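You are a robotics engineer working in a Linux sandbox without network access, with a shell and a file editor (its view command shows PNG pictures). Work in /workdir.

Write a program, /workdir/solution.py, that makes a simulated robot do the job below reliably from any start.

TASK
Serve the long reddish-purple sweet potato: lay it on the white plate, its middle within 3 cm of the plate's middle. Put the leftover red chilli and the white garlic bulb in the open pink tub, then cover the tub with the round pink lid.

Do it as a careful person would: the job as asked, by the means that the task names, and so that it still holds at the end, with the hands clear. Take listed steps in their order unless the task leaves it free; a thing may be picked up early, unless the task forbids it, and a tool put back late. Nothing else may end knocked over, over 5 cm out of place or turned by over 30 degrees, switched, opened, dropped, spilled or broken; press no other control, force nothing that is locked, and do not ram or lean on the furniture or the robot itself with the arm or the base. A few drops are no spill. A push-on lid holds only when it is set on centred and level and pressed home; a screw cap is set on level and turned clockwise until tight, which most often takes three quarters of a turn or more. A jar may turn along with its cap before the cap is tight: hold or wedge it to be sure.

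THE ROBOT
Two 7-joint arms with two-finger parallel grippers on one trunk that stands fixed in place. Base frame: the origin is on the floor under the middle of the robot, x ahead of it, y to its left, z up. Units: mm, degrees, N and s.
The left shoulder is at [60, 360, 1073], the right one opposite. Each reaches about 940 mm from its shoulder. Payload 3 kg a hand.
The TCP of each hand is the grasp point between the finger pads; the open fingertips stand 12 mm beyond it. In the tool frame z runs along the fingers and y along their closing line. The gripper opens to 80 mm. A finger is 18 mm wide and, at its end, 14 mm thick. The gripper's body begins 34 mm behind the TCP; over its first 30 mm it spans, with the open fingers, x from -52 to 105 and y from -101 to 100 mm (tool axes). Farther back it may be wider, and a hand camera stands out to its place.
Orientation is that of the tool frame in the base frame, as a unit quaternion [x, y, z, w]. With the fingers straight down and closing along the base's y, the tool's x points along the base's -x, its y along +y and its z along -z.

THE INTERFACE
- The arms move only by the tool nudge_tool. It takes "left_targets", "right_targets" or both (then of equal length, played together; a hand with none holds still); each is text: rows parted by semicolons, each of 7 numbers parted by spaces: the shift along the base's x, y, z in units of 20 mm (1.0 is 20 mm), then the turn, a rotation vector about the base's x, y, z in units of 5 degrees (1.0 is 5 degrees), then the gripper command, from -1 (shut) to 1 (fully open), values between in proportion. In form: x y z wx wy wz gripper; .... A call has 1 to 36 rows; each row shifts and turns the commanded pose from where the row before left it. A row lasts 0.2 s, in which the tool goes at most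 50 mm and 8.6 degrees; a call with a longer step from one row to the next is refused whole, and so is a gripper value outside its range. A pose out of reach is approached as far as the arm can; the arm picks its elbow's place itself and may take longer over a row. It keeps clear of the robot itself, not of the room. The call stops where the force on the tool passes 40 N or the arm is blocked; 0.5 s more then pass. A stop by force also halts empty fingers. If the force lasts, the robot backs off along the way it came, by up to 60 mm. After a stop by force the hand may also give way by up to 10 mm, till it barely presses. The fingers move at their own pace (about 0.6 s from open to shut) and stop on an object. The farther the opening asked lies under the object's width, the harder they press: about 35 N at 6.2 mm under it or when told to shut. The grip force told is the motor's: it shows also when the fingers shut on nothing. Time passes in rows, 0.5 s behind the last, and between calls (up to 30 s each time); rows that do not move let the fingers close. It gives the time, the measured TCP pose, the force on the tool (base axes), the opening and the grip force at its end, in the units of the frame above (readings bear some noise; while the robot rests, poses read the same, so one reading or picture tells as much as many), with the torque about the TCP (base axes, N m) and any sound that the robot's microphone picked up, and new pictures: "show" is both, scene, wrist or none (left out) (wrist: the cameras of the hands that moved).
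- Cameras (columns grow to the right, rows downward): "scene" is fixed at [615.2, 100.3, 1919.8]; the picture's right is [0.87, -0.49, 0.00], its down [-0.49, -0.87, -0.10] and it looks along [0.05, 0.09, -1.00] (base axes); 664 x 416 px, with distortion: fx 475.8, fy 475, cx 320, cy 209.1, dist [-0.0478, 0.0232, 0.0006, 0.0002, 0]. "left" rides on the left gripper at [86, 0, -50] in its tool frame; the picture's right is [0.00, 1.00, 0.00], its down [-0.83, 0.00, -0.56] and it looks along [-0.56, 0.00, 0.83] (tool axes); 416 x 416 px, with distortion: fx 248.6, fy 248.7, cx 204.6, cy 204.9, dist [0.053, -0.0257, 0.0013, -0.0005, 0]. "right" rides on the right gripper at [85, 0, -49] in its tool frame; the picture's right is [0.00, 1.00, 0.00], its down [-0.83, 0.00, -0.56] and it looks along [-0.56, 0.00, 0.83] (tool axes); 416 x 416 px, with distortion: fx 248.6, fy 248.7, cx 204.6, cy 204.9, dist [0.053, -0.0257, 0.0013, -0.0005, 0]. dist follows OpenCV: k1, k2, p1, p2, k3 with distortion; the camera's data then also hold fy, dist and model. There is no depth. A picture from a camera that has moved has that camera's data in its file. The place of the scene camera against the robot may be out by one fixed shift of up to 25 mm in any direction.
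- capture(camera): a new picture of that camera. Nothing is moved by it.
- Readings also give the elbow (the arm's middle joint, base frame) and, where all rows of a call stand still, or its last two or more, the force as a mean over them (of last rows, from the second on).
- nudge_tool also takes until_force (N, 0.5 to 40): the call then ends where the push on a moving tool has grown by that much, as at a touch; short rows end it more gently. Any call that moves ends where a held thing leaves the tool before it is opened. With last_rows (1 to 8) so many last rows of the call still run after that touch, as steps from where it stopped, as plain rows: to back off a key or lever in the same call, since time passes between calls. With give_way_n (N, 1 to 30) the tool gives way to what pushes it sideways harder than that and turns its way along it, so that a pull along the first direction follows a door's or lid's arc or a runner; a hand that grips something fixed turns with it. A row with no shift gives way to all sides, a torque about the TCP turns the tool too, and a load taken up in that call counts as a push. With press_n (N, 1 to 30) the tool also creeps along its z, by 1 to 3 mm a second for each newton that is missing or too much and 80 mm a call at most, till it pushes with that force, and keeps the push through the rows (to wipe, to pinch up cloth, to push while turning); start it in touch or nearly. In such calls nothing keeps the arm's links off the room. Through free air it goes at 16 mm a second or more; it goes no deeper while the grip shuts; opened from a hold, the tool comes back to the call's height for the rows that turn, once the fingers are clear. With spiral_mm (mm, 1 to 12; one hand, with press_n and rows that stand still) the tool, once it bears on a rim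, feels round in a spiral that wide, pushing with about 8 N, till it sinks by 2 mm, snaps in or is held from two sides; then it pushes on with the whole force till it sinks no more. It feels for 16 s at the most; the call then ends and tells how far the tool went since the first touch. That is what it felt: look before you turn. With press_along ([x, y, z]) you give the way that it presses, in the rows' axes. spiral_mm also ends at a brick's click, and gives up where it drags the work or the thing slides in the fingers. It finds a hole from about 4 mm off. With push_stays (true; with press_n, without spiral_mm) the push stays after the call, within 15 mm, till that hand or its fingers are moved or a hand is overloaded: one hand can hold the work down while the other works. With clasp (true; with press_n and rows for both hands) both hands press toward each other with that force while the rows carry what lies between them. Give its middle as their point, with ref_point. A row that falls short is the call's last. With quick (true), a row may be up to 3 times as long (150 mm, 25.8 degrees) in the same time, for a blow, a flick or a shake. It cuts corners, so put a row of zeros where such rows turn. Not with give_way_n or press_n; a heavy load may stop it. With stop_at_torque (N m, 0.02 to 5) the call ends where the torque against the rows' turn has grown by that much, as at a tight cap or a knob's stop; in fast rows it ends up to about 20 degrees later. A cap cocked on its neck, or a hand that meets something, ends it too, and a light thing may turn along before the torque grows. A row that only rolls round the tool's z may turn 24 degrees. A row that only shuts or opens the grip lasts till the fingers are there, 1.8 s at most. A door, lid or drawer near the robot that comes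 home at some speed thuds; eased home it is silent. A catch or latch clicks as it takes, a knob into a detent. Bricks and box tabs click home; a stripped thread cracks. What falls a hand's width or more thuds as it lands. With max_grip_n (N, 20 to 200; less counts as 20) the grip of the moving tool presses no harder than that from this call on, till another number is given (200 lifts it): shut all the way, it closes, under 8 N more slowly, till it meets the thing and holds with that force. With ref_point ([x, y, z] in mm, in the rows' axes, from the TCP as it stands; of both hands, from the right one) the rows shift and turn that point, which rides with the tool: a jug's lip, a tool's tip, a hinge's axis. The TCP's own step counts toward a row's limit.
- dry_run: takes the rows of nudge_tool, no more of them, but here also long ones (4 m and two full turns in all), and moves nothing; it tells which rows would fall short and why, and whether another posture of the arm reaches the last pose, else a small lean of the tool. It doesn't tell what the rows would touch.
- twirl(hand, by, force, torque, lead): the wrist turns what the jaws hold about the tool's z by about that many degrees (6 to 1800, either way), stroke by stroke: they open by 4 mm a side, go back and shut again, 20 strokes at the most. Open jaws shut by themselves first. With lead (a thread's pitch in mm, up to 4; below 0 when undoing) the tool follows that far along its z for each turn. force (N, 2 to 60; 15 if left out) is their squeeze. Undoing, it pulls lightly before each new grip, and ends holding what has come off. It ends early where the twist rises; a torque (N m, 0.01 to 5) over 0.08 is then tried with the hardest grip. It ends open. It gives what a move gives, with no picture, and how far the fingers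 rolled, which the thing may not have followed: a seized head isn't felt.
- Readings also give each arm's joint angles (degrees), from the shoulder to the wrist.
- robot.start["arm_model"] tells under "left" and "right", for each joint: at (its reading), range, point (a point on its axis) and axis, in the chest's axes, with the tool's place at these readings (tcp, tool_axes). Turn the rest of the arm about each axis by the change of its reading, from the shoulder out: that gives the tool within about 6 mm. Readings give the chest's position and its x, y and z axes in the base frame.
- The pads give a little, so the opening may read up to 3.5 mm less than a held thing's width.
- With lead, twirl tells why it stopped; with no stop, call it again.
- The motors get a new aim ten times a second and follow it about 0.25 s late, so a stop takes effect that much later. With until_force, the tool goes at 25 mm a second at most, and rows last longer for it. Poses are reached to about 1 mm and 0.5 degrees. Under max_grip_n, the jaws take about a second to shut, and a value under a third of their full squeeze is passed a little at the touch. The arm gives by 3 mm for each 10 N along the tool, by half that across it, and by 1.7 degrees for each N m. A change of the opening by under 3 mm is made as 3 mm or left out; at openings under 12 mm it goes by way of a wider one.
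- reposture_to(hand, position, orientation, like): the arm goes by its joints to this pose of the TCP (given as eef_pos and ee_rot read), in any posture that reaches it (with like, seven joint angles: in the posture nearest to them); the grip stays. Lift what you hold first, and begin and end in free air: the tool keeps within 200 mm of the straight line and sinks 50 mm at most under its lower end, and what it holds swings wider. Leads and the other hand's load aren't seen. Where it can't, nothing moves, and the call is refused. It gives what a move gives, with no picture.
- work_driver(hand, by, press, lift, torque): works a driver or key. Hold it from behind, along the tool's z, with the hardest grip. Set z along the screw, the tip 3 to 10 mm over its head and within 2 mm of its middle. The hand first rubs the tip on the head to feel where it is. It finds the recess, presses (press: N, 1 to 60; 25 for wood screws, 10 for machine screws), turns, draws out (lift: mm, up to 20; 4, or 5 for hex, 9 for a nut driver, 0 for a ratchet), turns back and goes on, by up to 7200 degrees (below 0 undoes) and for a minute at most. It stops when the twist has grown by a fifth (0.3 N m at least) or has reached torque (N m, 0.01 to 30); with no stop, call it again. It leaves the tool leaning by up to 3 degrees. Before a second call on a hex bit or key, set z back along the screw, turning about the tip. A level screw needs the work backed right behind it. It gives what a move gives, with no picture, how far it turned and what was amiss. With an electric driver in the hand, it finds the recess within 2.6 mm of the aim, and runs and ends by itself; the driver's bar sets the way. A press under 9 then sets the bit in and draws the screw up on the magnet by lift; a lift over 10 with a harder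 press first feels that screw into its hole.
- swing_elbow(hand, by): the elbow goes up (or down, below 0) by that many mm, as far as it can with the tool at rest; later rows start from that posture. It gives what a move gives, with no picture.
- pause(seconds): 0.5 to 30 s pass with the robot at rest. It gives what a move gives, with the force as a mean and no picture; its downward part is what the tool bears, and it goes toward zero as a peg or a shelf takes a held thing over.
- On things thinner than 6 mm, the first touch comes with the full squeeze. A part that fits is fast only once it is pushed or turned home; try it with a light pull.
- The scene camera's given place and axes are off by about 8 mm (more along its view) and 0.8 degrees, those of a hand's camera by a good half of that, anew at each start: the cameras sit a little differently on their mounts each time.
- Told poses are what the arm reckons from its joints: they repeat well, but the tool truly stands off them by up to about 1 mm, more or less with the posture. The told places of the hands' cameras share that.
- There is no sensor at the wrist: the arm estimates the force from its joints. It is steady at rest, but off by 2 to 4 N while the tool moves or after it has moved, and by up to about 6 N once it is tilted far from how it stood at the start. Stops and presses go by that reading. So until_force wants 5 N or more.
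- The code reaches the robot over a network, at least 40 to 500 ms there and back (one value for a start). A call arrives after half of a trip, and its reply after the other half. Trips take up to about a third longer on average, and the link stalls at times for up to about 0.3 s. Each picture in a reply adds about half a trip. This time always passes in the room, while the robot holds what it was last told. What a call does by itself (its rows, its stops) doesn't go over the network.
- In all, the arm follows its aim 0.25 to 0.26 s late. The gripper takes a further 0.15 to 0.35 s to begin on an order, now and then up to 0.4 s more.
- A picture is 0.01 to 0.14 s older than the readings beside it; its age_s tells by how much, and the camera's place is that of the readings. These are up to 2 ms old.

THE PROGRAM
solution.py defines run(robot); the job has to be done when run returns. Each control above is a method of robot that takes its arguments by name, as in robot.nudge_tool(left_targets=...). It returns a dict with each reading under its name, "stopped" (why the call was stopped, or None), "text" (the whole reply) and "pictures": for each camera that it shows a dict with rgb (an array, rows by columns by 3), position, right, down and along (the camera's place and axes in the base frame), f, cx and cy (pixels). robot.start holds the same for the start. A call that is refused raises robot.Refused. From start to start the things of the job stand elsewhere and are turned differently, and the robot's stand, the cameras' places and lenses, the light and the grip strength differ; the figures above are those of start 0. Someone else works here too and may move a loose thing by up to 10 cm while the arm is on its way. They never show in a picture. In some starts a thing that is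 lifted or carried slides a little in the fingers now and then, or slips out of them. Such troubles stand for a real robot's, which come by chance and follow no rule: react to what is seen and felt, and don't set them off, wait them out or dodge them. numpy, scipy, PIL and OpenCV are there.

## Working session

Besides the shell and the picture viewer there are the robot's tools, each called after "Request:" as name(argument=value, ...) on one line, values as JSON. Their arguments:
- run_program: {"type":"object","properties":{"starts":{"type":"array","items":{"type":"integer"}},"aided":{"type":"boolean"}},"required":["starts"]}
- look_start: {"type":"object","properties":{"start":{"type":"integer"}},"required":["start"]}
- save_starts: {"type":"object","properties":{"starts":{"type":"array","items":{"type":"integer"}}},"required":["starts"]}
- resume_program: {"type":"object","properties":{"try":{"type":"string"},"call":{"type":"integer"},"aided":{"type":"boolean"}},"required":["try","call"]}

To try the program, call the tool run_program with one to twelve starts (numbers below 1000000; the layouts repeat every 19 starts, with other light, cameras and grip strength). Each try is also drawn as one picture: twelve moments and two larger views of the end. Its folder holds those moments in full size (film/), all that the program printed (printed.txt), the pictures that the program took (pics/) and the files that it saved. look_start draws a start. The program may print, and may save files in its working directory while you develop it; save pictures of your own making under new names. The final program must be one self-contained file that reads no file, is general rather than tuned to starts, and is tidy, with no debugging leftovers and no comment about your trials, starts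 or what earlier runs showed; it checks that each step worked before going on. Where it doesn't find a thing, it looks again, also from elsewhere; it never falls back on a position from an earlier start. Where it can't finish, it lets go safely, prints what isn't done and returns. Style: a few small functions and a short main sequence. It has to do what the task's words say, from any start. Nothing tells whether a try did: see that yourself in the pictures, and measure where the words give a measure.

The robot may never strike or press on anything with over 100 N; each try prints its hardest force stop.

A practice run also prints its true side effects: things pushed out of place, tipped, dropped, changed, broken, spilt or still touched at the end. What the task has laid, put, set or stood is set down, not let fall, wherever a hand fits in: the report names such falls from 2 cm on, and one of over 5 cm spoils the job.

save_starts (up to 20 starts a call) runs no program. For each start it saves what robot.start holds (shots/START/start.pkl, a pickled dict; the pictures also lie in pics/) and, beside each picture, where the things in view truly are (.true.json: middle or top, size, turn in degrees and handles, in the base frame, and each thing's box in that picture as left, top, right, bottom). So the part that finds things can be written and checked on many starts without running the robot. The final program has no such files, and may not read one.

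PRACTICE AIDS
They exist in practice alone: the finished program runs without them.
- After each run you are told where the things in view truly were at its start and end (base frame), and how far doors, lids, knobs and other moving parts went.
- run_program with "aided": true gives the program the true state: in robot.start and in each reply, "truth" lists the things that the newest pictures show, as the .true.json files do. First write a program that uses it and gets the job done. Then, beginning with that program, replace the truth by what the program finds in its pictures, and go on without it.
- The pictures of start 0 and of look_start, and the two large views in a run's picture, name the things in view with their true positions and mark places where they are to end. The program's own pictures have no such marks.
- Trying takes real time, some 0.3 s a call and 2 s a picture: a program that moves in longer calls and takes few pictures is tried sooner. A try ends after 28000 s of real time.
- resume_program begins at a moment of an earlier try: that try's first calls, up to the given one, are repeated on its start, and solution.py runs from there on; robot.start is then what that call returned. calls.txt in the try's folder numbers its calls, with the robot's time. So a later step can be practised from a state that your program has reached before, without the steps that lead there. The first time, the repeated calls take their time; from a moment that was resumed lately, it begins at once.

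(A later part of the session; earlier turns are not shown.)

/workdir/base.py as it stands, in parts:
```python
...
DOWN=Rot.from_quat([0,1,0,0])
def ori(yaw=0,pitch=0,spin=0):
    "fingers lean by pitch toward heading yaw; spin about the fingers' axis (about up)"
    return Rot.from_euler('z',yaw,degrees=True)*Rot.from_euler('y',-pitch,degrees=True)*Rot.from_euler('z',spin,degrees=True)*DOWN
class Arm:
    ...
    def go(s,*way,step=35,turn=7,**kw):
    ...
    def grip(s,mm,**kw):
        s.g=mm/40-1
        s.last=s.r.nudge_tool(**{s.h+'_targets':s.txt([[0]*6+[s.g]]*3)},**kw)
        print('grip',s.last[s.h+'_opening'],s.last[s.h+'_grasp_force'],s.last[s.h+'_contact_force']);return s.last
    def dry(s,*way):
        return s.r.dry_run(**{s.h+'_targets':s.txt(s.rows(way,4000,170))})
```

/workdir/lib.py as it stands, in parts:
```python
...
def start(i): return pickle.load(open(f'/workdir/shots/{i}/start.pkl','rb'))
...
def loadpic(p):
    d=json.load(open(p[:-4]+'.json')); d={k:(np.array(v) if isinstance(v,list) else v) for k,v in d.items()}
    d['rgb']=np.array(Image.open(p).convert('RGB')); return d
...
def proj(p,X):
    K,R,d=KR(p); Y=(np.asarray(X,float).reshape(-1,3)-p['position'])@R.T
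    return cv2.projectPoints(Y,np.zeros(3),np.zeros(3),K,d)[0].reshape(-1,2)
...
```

```bash
cd /workdir; ls runs/003_start4/film runs/003_start4/pics | tr '\n' ' '; head -18 runs/003_start4/printed.txt | cut -c1-200; python3 -c "
from PIL import Image; print(Image.open('runs/003_start4/film.png').size)"
```

```text
runs/003_start4/film: 00_0s.png 01_15s.png 02_20s.png 03_32s.png 04_40s.png 05_51s.png 06_58s.png 07_70s.png 08_73s.png 09_80s.png 10_81s.png 11_85s.png  runs/003_start4/pics: 000_left.json 000_left.png 000_right.json 000_right.png 000_scene.json 000_scene.png 002_left.json 002_left.png 005_left.json 005_left.png 006_left.json 006_left.png 010_left.json 010_left.png 013_left.json 013_left.png 016_left.json 016_left.png 019_left.json 019_left.png 020_left.json 020_left.png 024_left.json 024_left.png 027_left.json 027_left.png 030_left.json 030_left.png 031_left.json 031_left.png 035_left.json 035_left.png 035_scene.json 035_scene.png 036_left.json 036_left.png 036_scene.json 036_scene.png 038_left.json 038_left.png 038_scene.json 038_scene.png 039_left.json 039_left.png 039_scene.json 039_scene.png 040_left.json 040_left.png 041_left.json 041_left.png 041_scene.json 041_scene.png 042_left.json 042_left.png 042_scene.json 042_scene.png 043_left.json 043_left.png 045_left.json 045_left.png 045_scene.json 045_scene.png at [ 299.4 -250.  1249.8] err [-0.6  0.  -0.2] 0.2 F [0.6, 2.1, 1.4] q [35.1, -52.3, -5.9, 135.6, -4.5, 96.4, 31.0] el [-99.0, -481.9, 1330.8] op 79.9
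at [ 585.1  374.  1000.5] err [0.1 0.  0.5] 0.1 F [0.5, 0.5, 0.8] q [2.0, 1.1, -3.5, 128.3, 0.1, 50.6, -1.5] el [148.2, 362.0, 1387.0] op 79.9
at [585.1 373.6 879.3] err [ 0.1 -0.4 -0.7] 0.2 F [2.7, -0.7, 0.5] q [1.7, 13.8, -3.1, 132.5, 1.3, 33.6, -2.3] el [216.2, 360.1, 1360.1] op 79.9
grip 45.0 20.4 [2.8, -0.8, 0.4]
at [559.8  80.2 910.6] err [-0.2  0.2  0.6] 0.3 F [0.7, 0.5, 0.0] q [18.1, 17.0, 11.3, 122.1, -4.8, 41.3, 32.3] el [216.1, 291.9, 1352.2] op 45.0
STOPPED stopped in row 2 (left hand): the force on the tool changed by as much as was asked; the commanded pose now lies on the row's line, as far along as the tool got
at [560.1  79.8 883.3] err [ 0.1 -0.2  8.3] 0.2 F [1.5, -0.5, 0.2] q [18.5, 20.1, 10.8, 122.3, -5.8, 38.2, 33.0] el [230.2, 287.1, 1342.0] op 45.0
grip 70.0 0.1 [1.7, -0.5, -0.1]
at [ 559.9   80.6 1019.5] err [-0.1  0.6 -0.5] 0.3 F [1.8, 0.5, -0.8] q [17.3, 7.4, 12.2, 117.2, -1.7, 55.6, 30.2] el [169.9, 307.0, 1376.1] op 70.0
grip 39.1 0.0 [1.3, 1.0, -0.7]
at [ 501.2  299.7 1019.7] err [-0.8 -0.3 -0.3] 0.5 F [0.6, -0.6, 0.1] q [4.3, -13.8, 3.4, 141.9, 1.3, 52.0, 97.0] el [64.0, 355.0, 1399.9] op 39.1
at [502.8 300.4 890.5] err [0.8 0.4 0.5] 0.3 F [1.4, -0.2, 2.0] q [3.7, 1.9, 3.9, 147.6, -0.8, 30.7, 98.4] el [152.0, 348.1, 1386.0] op 39.1
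STOPPED stopped in row 1 (left hand): the force on the tool changed by as much as was asked; the commanded pose now lies on the row's line, as far along as the tool got
at [502.5 299.7 872.8] err [ 0.5 -0.3  7.8] 0.3 F [2.0, 1.2, 2.0] q [3.8, 4.6, 3.9, 147.7, -1.3, 27.8, 98.9] el [166.8, 346.8, 1380.9] op 39.1
at [502.7 299.4 874.3] err [ 0.2 -0.3 -0.5] 0.2 F [0.2, 1.2, 0.1] q [3.6, 4.3, 4.0, 147.8, -0.2, 27.9, 97.6] el [164.8, 347.8, 1382.0] op 39.1
grip 15.7 19.1 [0.1, 1.6, 0.5]
at [ 779.7   55.6 1040. ] err [-0.3  0.6  0. ] 0.2 F [0.9, -0.4, 1.1] q [14.0, 38.4, 14.5, 72.0, -17.8, 57.9, 32.3] el [306.1, 277.0, 1270.9] op 15.7
at [ 780.2   55.2 1000.5] err [0.2 0.2 0.5] 0.6 F [-0.3, -0.1, 0.5] q [14.1, 40.0, 13.8, 75.4, -18.9, 52.4, 33.1] el [311.9, 276.0, 1264.1] op 15.7
(1280, 1000)
```

View /workdir/runs/003_start4/film.png

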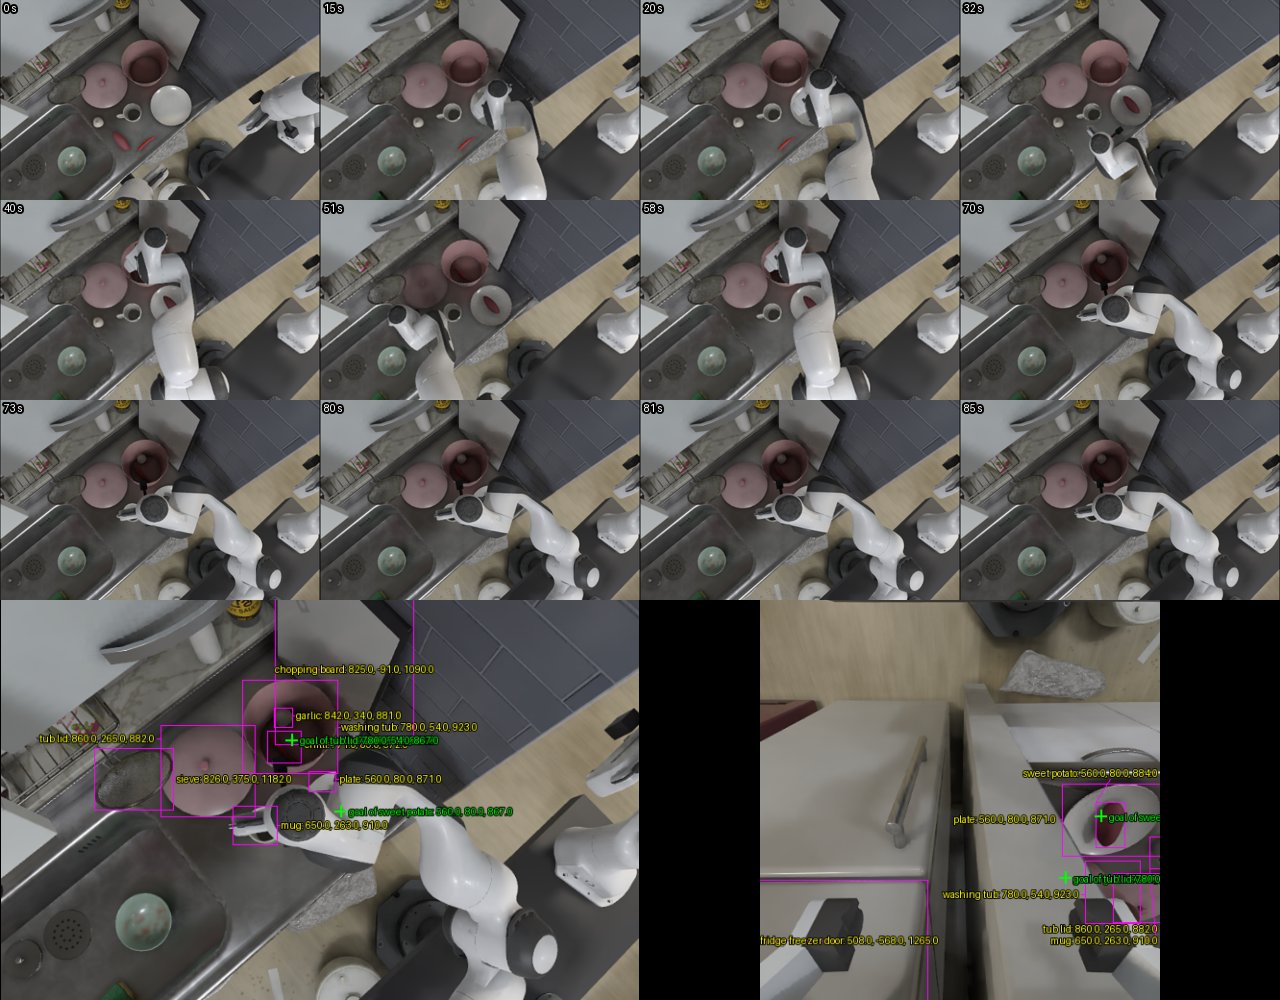

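```bash
cd /workdir; cat base.py > solution.py; cat >> solution.py <<'E'
def run(robot):
    L=Arm(robot,'left');R=Arm(robot,'right')
    L.go(([400,200,1150],DOWN))
    R.go(([400,-120,1260],DOWN),([400,-70,1230],ori(-90,-50,-90)*Rot.from_euler('z',0)))
    out=[]
    def shot():
        r=robot.capture(camera='right');out.append((r['pictures']['right'],{k:v for k,v in L.last.items() if k!='pictures'}))
    R.go(([400,-70,1230],ori(90,50,-45)),([400,-70,1230],ori(90,56,0)))
    for s in (0,-45,-90,-135,-180):
        L.go(([400,200,1150],ori(0,0,s)));shot()
    L.grip(30);shot()
    L.go(([450,200,1100],ori(0,35,-180)));shot()
    pickle.dump(out,open('hand.pkl','wb'))
E
python3 - <<'E'
s=open('/workdir/solution.py').read()
s=s.replace("""    R.go(([400,-120,1260],DOWN),([400,-70,1230],ori(-90,-50,-90)*Rot.from_euler('z',0)))\n""","""    R.go(([400,-120,1260],DOWN))\n""")
s=s.replace("""    R.go(([400,-70,1230],ori(90,50,-45)),([400,-70,1230],ori(90,56,0)))\n""","""    R.go(([400,-70,1230],ori(90,56,-90)))\n    print(R.dry(([400,-70,1230],ori(90,56,0)))['text'])\n    R.go(([400,-40,1230],ori(90,56,0)))\n""")
open('/workdir/solution.py','w').write(s)
E
```

```text
(no output)
```

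Request:
run_program(starts=[0])

```text
start 0: the program ran to its end; ended at 22 s after 19 calls; force stops 0; side effects: none; picture: runs/004_start0/film.png
truly, at the start (base frame, mm): sweet potato middle [593.0, 379.0, 880.0], turned 1.0 degrees; plate middle [651.0, 63.0, 871.0], turned -97.0 degrees; chilli middle [579.0, 252.0, 867.0], turned 104.0 degrees; washing tub middle [880.0, 55.0, 923.0], turned -90.0 degrees; garlic middle [780.0, 385.0, 882.0], turned 17.0 degrees; tub lid middle [960.0, 265.0, 882.0], turned -90.0 degrees; sieve middle [927.0, 375.0, 1182.0], turned -90.0 degrees; mug middle [750.0, 263.0, 910.0], turned 60.0 degrees
truly, at the end (base frame, mm): sweet potato middle [593.0, 379.0, 880.0], turned 1.0 degrees; plate middle [651.0, 63.0, 871.0], turned -97.0 degrees; chilli middle [579.0, 252.0, 867.0], turned 104.0 degrees; washing tub middle [880.0, 55.0, 923.0], turned -90.0 degrees; garlic middle [780.0, 385.0, 882.0], turned 17.0 degrees; tub lid middle [960.0, 265.0, 882.0], turned -90.0 degrees; mug middle [750.0, 263.0, 910.0], turned 60.0 degrees
at [ 400.   200.6 1149.6] err [ 0.   0.6 -0.4] 0.2 F [0.8, 0.7, -0.7] q [5.7, -34.8, 15.9, 139.0, 9.2, 74.9, 16.5] el [-57.1, 349.0, 1378.0] op 79.9
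at [ 400.5 -120.1 1259.3] err [ 0.5 -0.1 -0.7] 0.1 F [1.3, 0.5, 1.1] q [30.7, -25.0, 3.4, 116.5, 1.5, 88.3, 33.7] el [7.1, -386.1, 1394.2] op 79.9
at [ 399.2  -69.6 1230.1] err [-0.8  0.4  0.1] 0.2 F [-1.3, -0.7, 0.9] q [44.8, -36.6, -14.7, 143.0, 51.0, 51.3, 4.9] el [-13.8, -463.1, 1373.9] op 79.9
every row is in reach
at [ 400.3  -39.8 1230.5] err [0.3 0.2 0.5] 0.5 F [-0.6, -1.6, -0.1] q [62.8, -37.0, -25.1, 142.5, 42.3, 41.2, -77.6] el [30.9, -492.0, 1369.9] op 79.9
at [ 400.4  199.7 1150.4] err [ 0.4 -0.3  0.4] 0.0 F [0.4, 0.4, -1.3] q [5.8, -34.6, 15.9, 138.8, 9.3, 75.0, 16.5] el [-56.0, 349.2, 1378.0] op 79.9
at [ 399.9  200.  1149.7] err [-0.1  0.  -0.3] 0.1 F [0.4, 0.0, 0.1] q [15.6, -33.6, 7.9, 139.1, 4.6, 74.4, -24.1] el [-46.1, 378.1, 1380.9] op 79.9
at [ 399.9  199.5 1150.1] err [-0.1 -0.5  0.1] 0.2 F [-1.3, -0.9, -1.3] q [25.2, -33.2, 0.0, 139.1, 0.0, 74.2, -64.9] el [-34.0, 404.0, 1383.0] op 79.9
at [ 400.   199.8 1149.8] err [ 0.  -0.2 -0.2] 0.2 F [-0.6, 0.7, 1.1] q [34.7, -33.6, -7.7, 139.1, -4.5, 74.4, -105.4] el [-21.0, 430.1, 1382.2] op 79.9
at [ 400.4  200.4 1149.5] err [ 0.4  0.4 -0.5] 0.2 F [0.0, -0.1, -0.5] q [44.2, -34.7, -15.6, 139.0, -9.2, 74.9, -146.4] el [-7.0, 455.8, 1378.1] op 79.9
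grip 30.0 0.0 [-0.1, 0.3, -0.4]
at [ 448.6  199.8 1100.4] err [-1.4 -0.2  0.4] 0.3 F [0.5, 0.9, -1.1] q [30.4, -37.5, -6.9, 159.5, -36.8, 30.1, -128.6] el [-44.9, 433.0, 1374.0] op 30.0
```

```bash
cd /workdir; cat > handview.py <<'E'
from lib import *
out=pickle.load(open('runs/004_start0/hand.pkl','rb'))
# rectify onto vertical plane through the tool axis (y=const), with 20 mm grid
W=[]
for k in (0,2,4,5):
    p,r=out[k]; t=np.array(r['left_eef_pos'])
    s=2.2; xs=np.arange(-140,140,1/s); zs=np.arange(250,-30,-1/s)
    X,Z=np.meshgrid(xs,zs); uv=proj(p,np.c_[t[0]+X.ravel(),np.full(X.size,t[1]),t[2]+Z.ravel()]).reshape(*X.shape,2).astype(np.float32)
    im=cv2.remap(p['rgb'],uv[...,0],uv[...,1],cv2.INTER_CUBIC); im=np.clip(im*1.2,0,255).astype(np.uint8)
    for x in range(-120,140,20):
        for z in range(-20,250,20): cv2.circle(im,(int((x+140)*s),int((250-z)*s)),2 if (x%100 or z%100) else 4,(255,0,0) if (x%100 or z%100) else (0,255,0),-1)
    W.append(im); print(p['position']-t)
Image.fromarray(np.vstack([np.hstack(W[:2]),np.hstack(W[2:])])).save('v/m.png')
E
python3 handview.py
```

```text
[  -1.  -326.5   36.9]
[  -0.5 -326.4   37.2]
[  -1.  -327.3   37.8]
[  -0.9 -327.4   37.7]
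```

View /workdir/v/m.png

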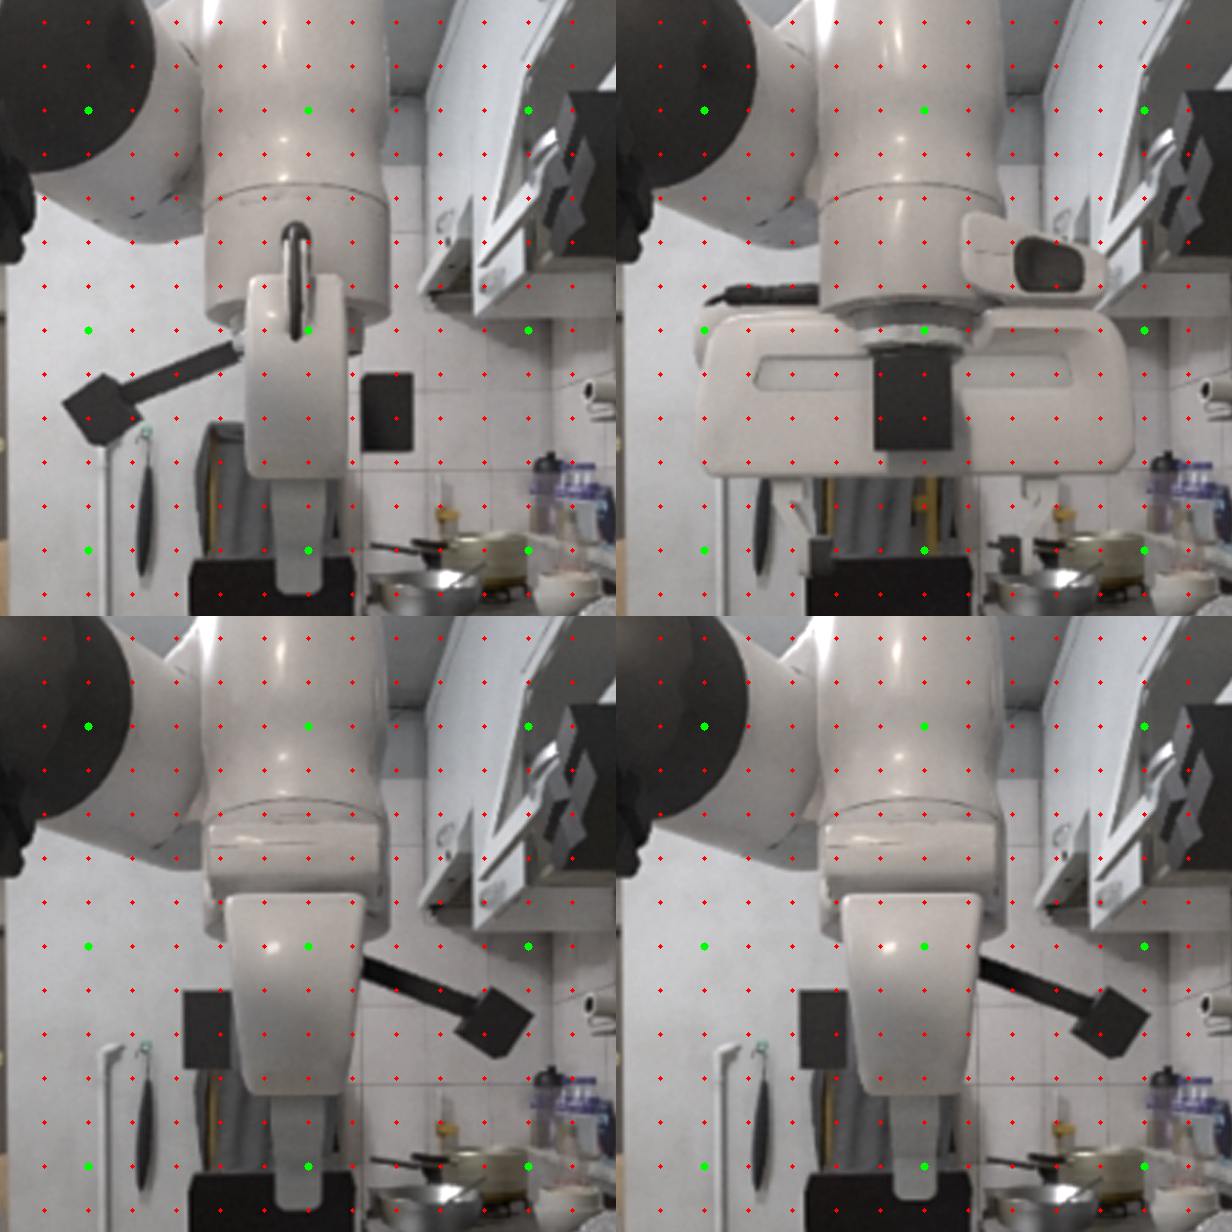

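```bash
cd /workdir; cat > t1.py <<'E'
from lib import *
for i in range(19):
    s=start(i);p=s['pictures']['left'];R=Rot.from_quat(s['left_ee_rot']).as_matrix()
    print(i,R.T@(p['position']-s['left_eef_pos']),(R.T@p['along']*100),round(p['f']),p['rgb'].shape[:2],s['pictures']['scene']['rgb'].shape[:2],end=' | ' if i%2==0 else '\n')
P={n:loadpic(f'runs/002_start0/pics/{n:03d}_left.png') for n in (3,9,12,13)}
P[0]=start(0)['pictures']['scene']
W=[]
a=np.radians(np.arange(0,360,8))
for n,p in P.items():
    u,v=proj(p,[880,55,930])[0]; r=100 if n in(12,13) else 72; s=260/r
    M=np.array([[s,0,260-u*s],[0,s,260-v*s]])
    im=cv2.warpAffine(p['rgb'],M,(520,520),flags=cv2.INTER_CUBIC); im=np.clip(im*1.4,0,255).astype(np.uint8)
    for z,ra,rb,c in ((986,102.5,108,(0,255,0)),(862,80,84,(0,255,255))):
        for q in proj(p,np.c_[880+ra*np.cos(a),55+rb*np.sin(a),0*a+z]): cv2.circle(im,tuple(int(round(x)) for x in M@np.r_[q,1]),1,c,-1)
    W.append(im)
W.append(W[-1]*0)
Image.fromarray(np.vstack([np.hstack(W[:3]),np.hstack(W[3:])])).save('v/m.png')
E
python3 t1.py
```

```text
0 [ 86.   -0.5 -49.9] [-56.4  -0.   82.6] 249 (416, 416) (416, 664) | 1 [ 86.6   0.  -50. ] [-56.3  -0.   82.6] 249 (416, 416) (416, 664)
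2 [ 85.9  -0.5 -50.1] [-56.5   0.1  82.5] 249 (416, 416) (416, 664) | 3 [ 85.7  -0.5 -49.7] [-56.3  -0.2  82.7] 249 (416, 416) (416, 664)
4 [ 86.7  -0.2 -49.9] [-56.3  -0.1  82.7] 249 (416, 416) (416, 664) | 5 [ 86.5  -0.7 -49.8] [-56.2   0.2  82.7] 249 (416, 416) (416, 664)
6 [ 85.6  -0.2 -49.9] [-56.2   0.2  82.7] 249 (416, 416) (416, 664) | 7 [ 85.1   0.  -49.8] [-56.2  -0.1  82.7] 249 (416, 416) (416, 664)
8 [ 86.9   0.1 -49.8] [-56.3   0.   82.7] 249 (416, 416) (416, 664) | 9 [ 86.    0.5 -49.5] [-56.3   0.1  82.7] 249 (416, 416) (416, 664)
10 [ 86.5  -0.8 -49.9] [-56.3   0.1  82.7] 249 (416, 416) (416, 664) | 11 [ 85.9   0.5 -49.7] [-56.1   0.1  82.8] 249 (416, 416) (416, 664)
12 [ 86.9   0.1 -50.3] [-56.2  -0.   82.7] 249 (416, 416) (416, 664) | 13 [ 85.9  -0.5 -49.7] [-56.3   0.   82.7] 249 (416, 416) (416, 664)
14 [ 85.8  -0.5 -50. ] [-56.2  -0.2  82.8] 249 (416, 416) (416, 664) | 15 [ 85.8  -0.5 -50. ] [-56.2   0.2  82.7] 249 (416, 416) (416, 664)
16 [ 82.4  -0.7 -44.7] [-56.2   0.   82.7] 249 (416, 416) (416, 664) | 17 [ 86.6   0.  -49.8] [-56.2  -0.1  82.7] 249 (416, 416) (416, 664)
18 [ 86.3  -0.5 -50.2] [-56.2   0.   82.7] 249 (416, 416) (416, 664) | 
```

View /workdir/v/m.png

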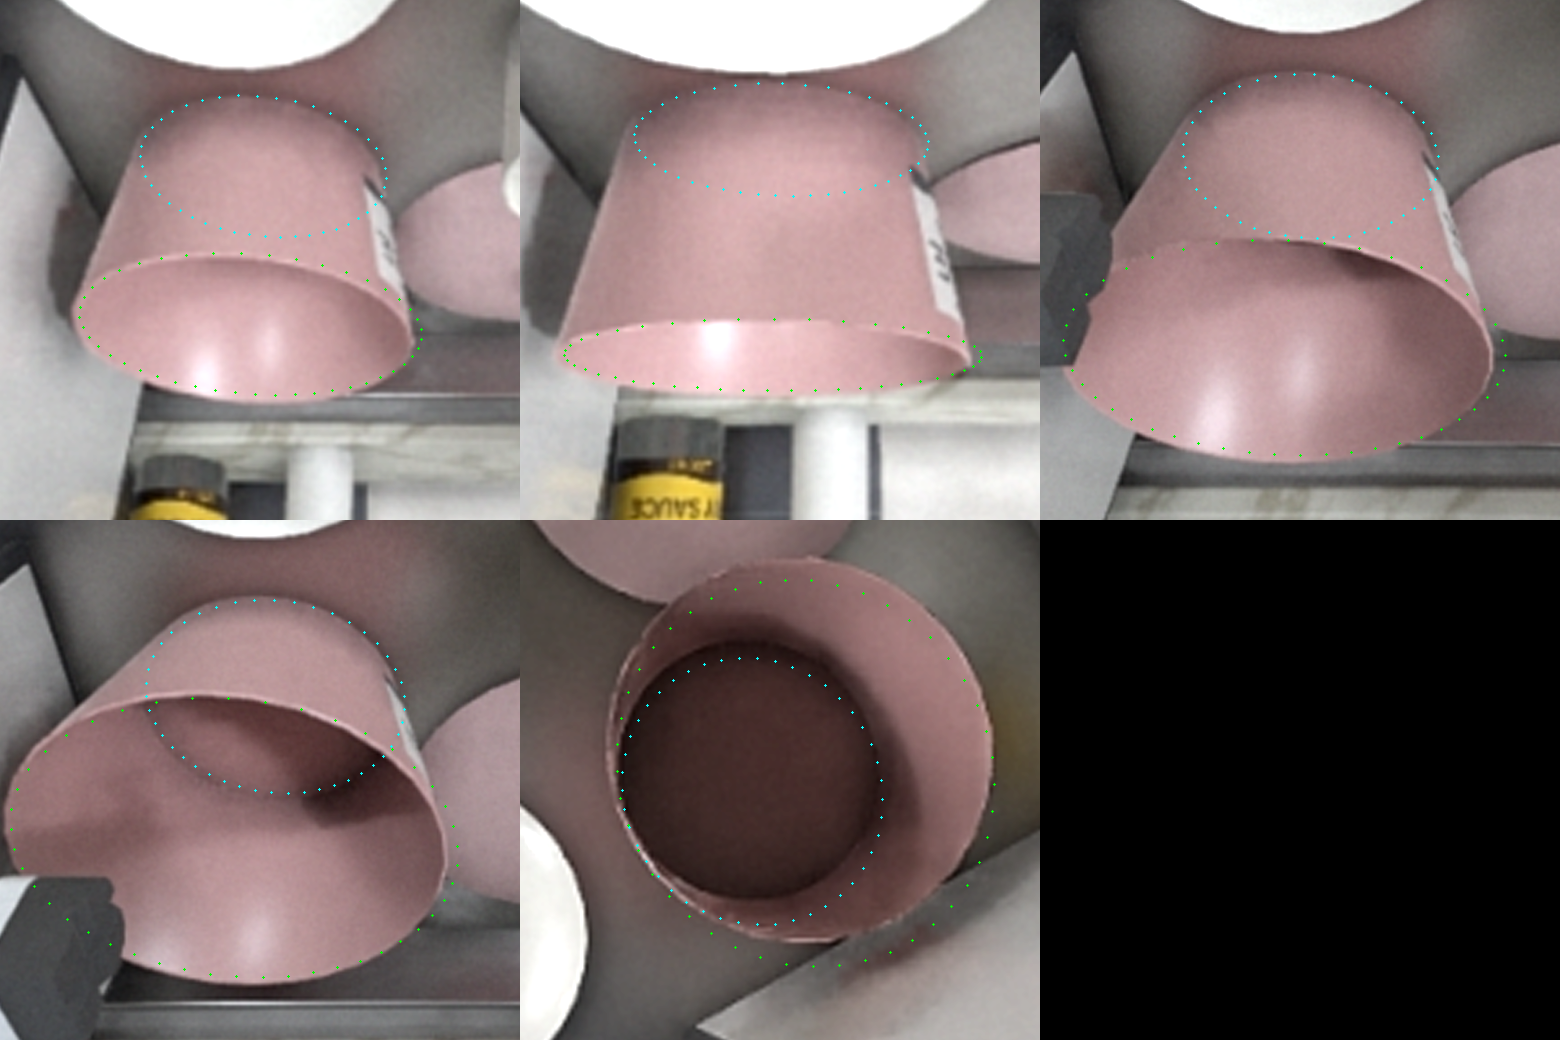

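```bash
cd /workdir; cat > geo.py <<'E'
from lib import *
from scipy.spatial import ConvexHull
from scipy.optimize import minimize
DOWN=Rot.from_quat([0,1,0,0])
def ori(yaw=0,pitch=0,spin=0):
    return Rot.from_euler('z',yaw,degrees=True)*Rot.from_euler('y',-pitch,degrees=True)*Rot.from_euler('z',spin,degrees=True)*DOWN
def surf(V,d=4):
    V=np.array(V,float);H=ConvexHull(V);out=[]
    for s in H.simplices:
        a,b,c=V[s];n=int(max(np.linalg.norm(a-b),np.linalg.norm(a-c),np.linalg.norm(b-c))/d)+1
        i,j=np.meshgrid(range(n+1),range(n+1));m=i+j<=n
        out.append(a+np.outer(i[m]/n,b-a)+np.outer(j[m]/n,c-a))
    P=np.vstack(out);_,k=np.unique(np.round(P/d*1.2),axis=0,return_index=True);return np.vstack([V,P[k]])
def sym(L): return [(sx*x,sy*y,z) for x,y,z in L for sx in(1,-1) for sy in (1,-1)]
def box(x0,x1,y0,y1,z0,z1): return [(x,y,z) for x in(x0,x1) for y in(y0,y1) for z in(z0,z1)]
def cyl(r,z0,z1): return [(r*np.cos(a),r*np.sin(a),z) for a in np.linspace(0,6.283,16,endpoint=False) for z in(z0,z1)]
body=surf(sym([(15,93,-34),(19,50,-34),(16,100,-42),(21,100,-95),(20,90,-106),(32,15,-85),(32,15,-106)])+[(0,-104,-90),(0,-104,-110),(0,-92,-122),(0,-45,-126)])
c=Rot.from_euler('y',-34,degrees=True)
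cam=surf(c.apply(box(-13,13,-13,13,-13,13))+[88,0,-63]); stick=surf([(30,y,z) for y in(-5,5) for z in (-87,-97)]+[(80,y,z) for y in(-5,5) for z in (-63,-73)])
rest=np.vstack([surf(box(-52,-29,-16,16,-80,-46)),surf(cyl(44,-107,-290),8),surf(box(-40,40,0,88,-150,-113),8)])
def fingers(w):
    f=surf([(x,w/2+y,z) for x in(-1,1) for x,y,z in ((9*x,0,12),(9*x,14,12),(10.5*x,0,-34),(10.5*x,26,-34))]); return np.vstack([f,f*[1,-1,1]])
def hand(w): return np.vstack([body,cam,stick,rest,fingers(w)])
def tubclear(P):
    "P rel. to tub foot centre"
    r=np.hypot(P[:,0]*105/102.5,P[:,1]*105/108);z=P[:,2]
    inner=(79.5+(103-79.5)*np.minimum(z,126)/126-r)*.983
    d=np.where(z>126,np.hypot(np.maximum(inner,0),z-126),np.maximum(inner,z-126))
    return np.minimum(d,z-5).min()
def wristdist(p,R,S):
    z=R.apply([0,0,1.]);c=p-207*z;v=S-c;a=v@z;b=np.linalg.norm(v-a*z);return np.hypot(a,b-88)
if __name__=='__main__':
  for w,S,margin in ((60,(60,360,1073),4),(60,(160,360,1073),4),(60,(347,212,1073),4),(26,(60,360,1073),4)):
    H=hand(w);S=np.array(S)-[880,55,860];res=[]
    az=np.degrees(np.arctan2(-S[1],-S[0]))
    for sp in (-170,-130,-90,-50,-10,50,90,130):
        def f(x): return x[:3],ori(x[3],x[4],x[5])
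        cons=[{'type':'ineq','fun':lambda x:tubclear(f(x)[1].apply(H)+x[:3])-margin},{'type':'ineq','fun':lambda x:708-wristdist(*f(x),S)},{'type':'ineq','fun':lambda x:25-abs(x[5]-sp)}]
        best=None
        for t0 in (25,35):
            r=minimize(lambda x:x[2],[20,-5,100,az,t0,sp],method='COBYLA',constraints=cons,options=dict(maxiter=700,rhobeg=8))
            if r.maxcv<.3 and (best is None or r.x[2]<best[2]): best=r.x
        print(w,S,sp,best)
E
time python3 geo.py
```

```text
60 [-820  305  213] -170 None
60 [-820  305  213] -130 [  18.4  -19.3  111.3  -20.9   35.7 -141.2]
60 [-820  305  213] -90 [ 33.6   9.2 124.3 -12.6  37.8 -65.4]
60 [-820  305  213] -50 None
60 [-820  305  213] -10 None
60 [-820  305  213] 50 None
60 [-820  305  213] 90 None
60 [-820  305  213] 130 [ 36.8  15.8  89.3 -20.6  37.8 150.5]
60 [-720  305  213] -170 [  19.4   -7.2   92.5  -13.8   24.1 -169.9]
60 [-720  305  213] -130 [  30.3   -8.    76.8  -22.5   20.2 -130.4]
60 [-720  305  213] -90 [ 30.6  -6.4  79.6 -12.8  15.1 -65.6]
60 [-720  305  213] -50 [ 34.4 -14.5  83.4 -24.3  25.1 -48.9]
60 [-720  305  213] -10 [ 34.1  -9.9  99.  -23.1  33.7 -10.1]
60 [-720  305  213] 50 [ 30.6  -7.9  76.9 -23.   19.9  49.6]
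60 [-720  305  213] 90 [ 31.1  -7.   76.8 -23.2  19.9  90. ]
60 [-720  305  213] 130 [ 34.   -5.   82.5 -23.9  25.4 132.6]
60 [-533  157  213] -170 [  19.9   -6.8   92.2  -15.8   24.4 -170. ]
60 [-533  157  213] -130 [  31.8   -9.    83.1  -16.1   24.8 -132.3]
60 [-533  157  213] -90 [ 34.1  -6.8  88.1 -16.4  22.7 -89.2]
60 [-533  157  213] -50 [ 36.3 -11.   83.9 -17.5  23.2 -46.8]
60 [-533  157  213] -10 [ 34.4  -8.4  96.7 -16.8  34.1 -10.3]
60 [-533  157  213] 50 [ 40.    0.   77.3 -16.3  16.8  69.7]
60 [-533  157  213] 90 [ 31.4  -6.2  76.8 -16.8  20.2  90.1]
60 [-533  157  213] 130 [ 34.3  -3.9  84.  -16.8  24.7 132.6]
26 [-820  305  213] -170 None
26 [-820  305  213] -130 [  18.4  -19.3  111.3  -20.9   35.7 -141.2]
26 [-820  305  213] -90 [ 33.6   9.2 124.3 -12.6  37.8 -65.4]
26 [-820  305  213] -50 None
26 [-820  305  213] -10 None
26 [-820  305  213] 50 None
26 [-820  305  213] 90 None
26 [-820  305  213] 130 [ 36.8  15.8  89.3 -20.6  37.8 150.5]
real	0m10.935s
user	0m11.037s
sys	0m0.055s
```

```bash
cd /workdir; cat > t2.py <<'E'
from geo import *
import sys
# for each (roll,pitch) relative to vertical: lowest TCP with best xy; round tub
def cl(P,xy):
    r=np.hypot(P[None,:,0]+xy[:,:1],P[None,:,1]+xy[:,1:])
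    return r
g=np.array([(x,y) for x in range(-70,71,2) for y in range(-70,71,2)],float)
def lowest(H,R,margin):
    P=R.apply(H);P=P[P[:,2]<130]
    def hz(g):
        r=cl(P,g)+margin
        need=np.where(r>103,126+margin,np.maximum(5,(r-79.5)/23.5*126))
        return (need-P[None,:,2]).max(1)
    G=np.array([(x,y) for x in range(-72,73,8) for y in range(-72,73,8)],float);h=hz(G);c=G[h.argmin()]
    G=c+np.array([(x,y) for x in range(-8,9,1) for y in range(-8,9,1)],float);h=hz(G);return h.min(),G[h.argmin()]
for w,m in ((54,0),(54,3),(24,3)):
    H=hand(w);print('w',w,'margin',m)
    rolls=(-55,-50,-45,-40,-35,-30,-25,-20,-15,-10,0,10,15,20,25,30,35,40,45,50,55)
    print('     ',' '.join(f'{r:4d}' for r in rolls))
    for p in (-10,0,10,20,30):
        # roll>0: tool +y end low ; pitch>0: camera side up
        print(f'{p:4d} ',' '.join(f"{lowest(H,Rot.from_euler('y',p,degrees=True)*Rot.from_euler('x',-r,degrees=True)*DOWN,m)[0]:4.0f}" for r in rolls))
R=Rot.from_euler('y',20,degrees=True)*Rot.from_euler('x',-20,degrees=True)*DOWN;print(R.apply([[0,100,0],[100,0,0]]))
E
time python3 t2.py
```

```text
w 54 margin 0
       -55  -50  -45  -40  -35  -30  -25  -20  -15  -10    0   10   15   20   25   30   35   40   45   50   55
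 -10    74   78   77   75   70   61   62   66   69   72   79   71   67   66   61   59   72   82   96  104  111
   0    69   73   72   69   63   56   59   64   67   68   75   68   66   63   58   57   69   82   91  103  111
  10    66   71   70   68   60   58   62   66   71   72   76   72   71   66   60   60   72   85   96  104  111
  20    71   73   71   69   61   64   67   71   75   77   78   77   75   71   66   69   81   93   99  111  114
  30    79   75   75   70   68   70   75   78   80   84   82   84   80   77   73   81   92   99  108  114  114
w 54 margin 3
       -55  -50  -45  -40  -35  -30  -25  -20  -15  -10    0   10   15   20   25   30   35   40   45   50   55
 -10    90   94   93   91   86   77   68   71   76   82   90   82   76   71   67   70   82   91  104  111  116
   0    85   89   88   85   79   69   65   69   73   79   88   78   73   68   64   70   82   90  100  109  115
  10    82   87   86   84   76   68   68   71   76   82   90   82   76   71   66   69   80   92  102  110  116
  20    86   89   87   85   77   70   73   76   81   86   95   86   81   75   71   77   89  101  110  115  118
  30    90   91   91   86   80   78   80   83   87   91  101   91   87   82   79   88   99  107  116  122  120
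w 24 margin 3
       -55  -50  -45  -40  -35  -30  -25  -20  -15  -10    0   10   15   20   25   30   35   40   45   50   55
 -10    79   79   77   72   65   64   68   71   76   82   90   82   76   71   67   64   71   84   95  107  118
   0    71   71   68   64   58   62   65   69   73   79   88   78   73   68   64   64   72   83   94  106  115
  10    68   66   65   57   61   64   68   71   76   82   90   82   76   71   66   66   72   84   93  107  119
  20    74   66   65   63   67   69   73   76   81   86   95   86   81   75   71   69   76   88  101  115  121
  30    82   71   69   71   73   76   80   83   87   91  101   91   87   82   79   78   86   98  111  124  123
[[-11.7  94.  -32.1]
 [-94.   -0.   34.2]]
real	0m26.010s
user	0m23.295s
sys	0m2.815s
```

```bash
cd /workdir; cat > t3.py <<'E'
from geo import *
def ball(c,r):
    v=np.random.default_rng(0).normal(size=(300,3));return c+r*v/np.linalg.norm(v,axis=1,keepdims=True)
def lowest(H,R,margin,S,reach):
    P=R.apply(H);P=P[P[:,2]<110];z=R.apply([0,0,1.])
    def hz(g):
        r=np.hypot((P[None,:,0]+g[:,:1])*105/102.5,(P[None,:,1]+g[:,1:])*105/108)+margin
        need=np.where(r>103,126+margin,np.maximum(5,(r-79.5)/23.5*126))
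        h=(need-P[None,:,2]).max(1)
        v=S-(np.c_[g,h]-207*z);a=v@z;b=np.linalg.norm(v-np.outer(a,z),axis=1);d=np.hypot(a,b-88)
        return h+1000*(d>reach)
    G=np.array([(x,y) for x in range(-48,73,8) for y in range(-64,65,8)],float);h=hz(G);c=G[h.argmin()]
    G=c+np.array([(x,y) for x in range(-6,7,1) for y in range(-6,7,1)],float);h=hz(G);return h.min(),G[h.argmin()]
H=np.vstack([hand(54),ball(np.array([0,0,8]),23)]);H=H[ConvexHull(H).vertices.tolist()+list(range(0,len(H),3))]
for S in ((60,360,1073),(110,360,1073),(160,360,1073)):
  S=np.array(S)-[880,55,860];az=np.degrees(np.arctan2(-S[1],-S[0]))
  for m in (0,2.5):
    res=[]
    for d in (-10,0,10):
      for t in range(12,50,3):
        for sp in list(range(-165,-60,10))+[-20,0,20,70,90,110]:
            R=ori(az+d,t,sp)
            if wristdist(np.array([0,0,70]),R,S)>716+10: continue
            h,xy=lowest(H,R,m,S,714);res.append((round(h),d,t,sp,xy))
    res.sort(key=lambda r:r[0]);print(S,m,*res[:6],sep='\n   ')
E
time python3 t3.py
```

```text
[-820  305  213]
   0
   (64, -10, 45, -135, array([ 30., -42.]))
   (66, -10, 39, -125, array([ 19., -49.]))
   (66, -10, 42, -125, array([ 24., -48.]))
   (67, -10, 45, -125, array([ 29., -47.]))
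   (67, -10, 48, -135, array([ 29., -45.]))
   (68, -10, 42, -135, array([ 22., -43.]))
[-820  305  213]
   2.5
   (73, -10, 45, -135, array([ 30., -43.]))
   (74, -10, 42, -135, array([ 21., -46.]))
   (74, -10, 48, -135, array([ 29., -46.]))
   (75, -10, 36, -135, array([ 14., -43.]))
   (75, -10, 39, -135, array([ 18., -44.]))
   (76, -10, 33, -135, array([ 10., -42.]))
[-770  305  213]
   0
   (55, -10, 30, 90, array([ 42., -19.]))
   (55, -10, 33, -105, array([ 36., -35.]))
   (55, -10, 36, -115, array([ 33., -39.]))
   (55, 0, 30, 90, array([ 44., -12.]))
   (55, 10, 30, 90, array([46., -5.]))
   (56, -10, 27, 90, array([ 37., -16.]))
[-770  305  213]
   2.5
   (61, -10, 27, 90, array([ 40., -16.]))
   (61, -10, 30, -105, array([ 34., -34.]))
   (61, -10, 30, 70, array([ 44., -18.]))
   (62, -10, 30, -115, array([ 36., -29.]))
   (62, 0, 27, 90, array([ 42., -10.]))
   (62, 10, 27, 90, array([44., -3.]))
[-720  305  213]
   0
   (54, -10, 33, -105, array([ 36., -35.]))
   (55, -10, 30, 90, array([ 41., -19.]))
   (55, -10, 36, -115, array([ 32., -40.]))
   (55, 0, 30, 90, array([ 44., -13.]))
   (56, -10, 27, 90, array([ 36., -17.]))
   (56, -10, 30, -105, array([ 31., -35.]))
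[-720  305  213]
   2.5
   (61, -10, 27, 90, array([ 39., -17.]))
   (61, -10, 30, -105, array([ 33., -35.]))
   (61, -10, 30, 70, array([ 44., -19.]))
   (62, -10, 30, -115, array([ 35., -30.]))
   (62, 0, 27, 90, array([ 42., -11.]))
   (62, 10, 27, 90, array([44., -4.]))
real	1m20.695s
user	1m7.084s
sys	0m13.791s
```

```bash
cd /workdir; cat > kin.py <<'E'
from geo import *
class Kin:
    def __init__(s,st,hand='left'):
        m=st['arm_model'][hand];c=np.array(st['chest position'])
        s.at=np.radians(m['at']);s.rng=np.radians(m['range']);s.pt=np.array(m['point'])+c;s.ax=np.array(m['axis']);s.ax/=np.linalg.norm(s.ax,axis=1,keepdims=True)
        s.tcp=np.array(m['tcp'])+c;s.R=Rot.from_matrix(np.array(m['tool_axes']).T).as_matrix()
    def fk(s,q):
        E=Rot.from_rotvec(s.ax*(q-s.at)[:,None]).as_matrix();R=np.eye(3);t=np.zeros(3);P=[];A=[]
        for e,p,a in zip(E,s.pt,s.ax):
            P.append(R@p+t);A.append(R@a);t=t+R@(p-e@p);R=R@e
        return R@s.tcp+t,R@s.R,np.array(P),np.array(A)
    def ik(s,q,p,R,w=np.ones(7),n=8,pull=0,home=None):
        for i in range(n):
            t,Q,P,A=s.fk(q);e=np.r_[(p-t)/1000,.3*Rot.from_matrix(R@Q.T).as_rotvec()]
            J=np.vstack([np.cross(A,t-P).T/1000,.3*A.T])*w
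            Ji=J.T@np.linalg.inv(J@J.T+1e-5*np.eye(6))
            q=q+w*(Ji@e)
            if pull and i==0: q=q+w*((np.eye(7)-Ji@J)@(pull*(home-q)/w))
        return q
def line(p,R,q,Q):
    w=(Q*R.inv()).as_rotvec();n=int(max(1,np.ceil(np.linalg.norm(q-p)/35),np.ceil(np.degrees(np.linalg.norm(w))/7)))
    return [(p+(q-p)*k/n,Rot.from_rotvec(w*k/n)*R) for k in range(1,n+1)]
if __name__=='__main__':
    st=start(0);K=Kin(st)
    seqs=[[([450,420,1250],ori(0,35),[-5.6, -49.8, -3.9, 147.5, 3.0, 47.4, -10.5]),([450,150,1250],ori(0,35),[-2.4, -43.8, 28.2, 139.0, 7.1, 48.6, 21.6]),([450,150,1400],ori(0,56),[-6.7, -49.1, 27.2, 130.1, 3.3, 41.4, 20.7]),([450,500,1400],ori(0,56),[0.8, -50.8, -16.3, 134.8, 1.1, 39.9, -16.9]),([500,500,1100],ori(-25,35),[20.2, -35.2, -42.5, 150.7, 3.9, 31.5, -49.5]),([500,100,1080],ori(0,35),[-10.8, -23.4, 43.5, 146.9, -9.7, 21.4, 42.7]),([620,260,1080],ori(0,0),[-11.3, 3.4, 21.8, 113.3, -1.0, 63.3, 10.7]),([620,100,1100],ori(0,0),[-0.4, 12.4, 27.5, 99.9, -5.8, 69.4, 28.8])],
    [([400,200,1150],ori(0,0,s),q) for s,q in ((0,[5.7, -34.8, 15.9, 139.0, 9.2, 74.9, 16.5]),(-45,[15.6, -33.6, 7.9, 139.1, 4.6, 74.4, -24.1]),(-90,[25.2, -33.2, 0.0, 139.1, 0.0, 74.2, -64.9]),(-135,[34.7, -33.6, -7.7, 139.1, -4.5, 74.4, -105.4]),(-180,[44.2, -34.7, -15.6, 139.0, -9.2, 74.9, -146.4]))]+[([450,200,1100],ori(0,35,-180),[30.4, -37.5, -6.9, 159.5, -36.8, 30.1, -128.6])]]
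    for seq in seqs:
        q=np.radians(st['left_joint angles']);p=np.array(st['left_eef_pos']);R=DOWN
        for t,Q,obs in seq:
            t=np.array(t,float)
            for a,b in line(p,R,t,Q): q=K.ik(q,a,b.as_matrix(),n=3)
            p,R=t,Q;print(np.degrees(q)-obs,K.fk(np.radians(obs))[0]-t); q=np.radians(obs)
E
python3 kin.py
```

```text
[-0.1  0.2  0.1 -0.2  0.1  0.2  0. ] [-0.3  0.   0.4]
[-0.4 -0.3  0.2  0.1  0.5 -0.2 -0.8] [-0.1 -0.4 -0.5]
[ 0.2  0.2 -0.  -0.1 -0.8  0.   0.7] [-0.3  0.4  0. ]
[-0.2  0.   0.  -0.   0.5  0.2 -0.2] [ 0.4 -0.7  0.4]
[ 0.2 -0.2 -0.1  0.  -0.9  0.   0.5] [ 0.   0.3 -0.9]
[ 0.7  0.3 -0.8  0.1 -0.1 -0.5 -0.2] [-0.7  0.1 -0.1]
[ 0.1  0.1 -0.1 -0.2 -0.4  0.3  0.4] [ 0.2 -0.7 -0.1]
[-0.7 -0.   1.  -0.  -0.5 -0.1  0.2] [ 0.1  1.5 -1.5]
[-0.2  0.   0.2 -0.1  0.2  0.1 -0.1] [-0.   0.7 -0.5]
[-0.2  0.   0.1 -0.1  0.  -0.  -0. ] [-0.6 -0.1 -0.7]
[-0.2 -0.   0.1 -0.1  0.1 -0.   0. ] [-0.3  0.  -0.6]
[-0.1  0.  -0.1 -0.1  0.  -0.  -0.3] [-0.9 -0.4 -0.6]
[ 0.1  0.1 -0.  -0.1  0.1  0.1  0.1] [-0.1  0.8 -0.7]
[-0.3  0.3  0.1 -0.1 -0.1 -0.4  0.1] [-1.3 -0.1  0.3]
```

```bash
cd /workdir; cat base.py > solution.py; cat >> solution.py <<'E'
def run(robot):
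    L=Arm(robot,'left');R=Arm(robot,'right')
    R.go(([280,-200,1250],DOWN))
    def tub(): return np.array([t for t in L.last['truth'] if t['name']=='washing tub'][0]['centre'])*[1,1,0]+[0,0,860]
    c=tub();L.grip(54)
    import builtins,io,contextlib
    for o,xy in ((ori(-30,33,-105),(35,-35)),(ori(-30,45,-135),(30,-42)),(ori(-20,45,-100),(48,-25)),(ori(0,0,0),(3,0)),(ori(-20,30,90),(43,-12))):
        c=tub();p=c+[xy[0],xy[1],0]
        L.go((c+[-60,40,230],ori(-20,20,-45)),(c+[-20,20,230],o),(p+[0,0,190],o),(p+[0,0,90],o),step=25,show='wrist')
        s=''
        for h in range(85,34,-5):
            with contextlib.redirect_stdout(io.StringIO()): r=L.go((p+[0,0,h],o),until_force=5)
            s+=f" | {L.p[2]-860:.0f}:{(tub()-c)[0]:.0f},{(tub()-c)[1]:.0f} F{np.linalg.norm(r['left_contact_force']):.0f}"
            if r['stopped']:break
        print('PROBE',s,r['left_contact_force'],[t for t in L.last['truth'] if t['name']=='washing tub'][0]['tilt'])
        L.go((L.p+[0,0,130],o),(c+[-20,20,230],o),step=15);print('tub',tub())
E
```

```text
(no output)
```

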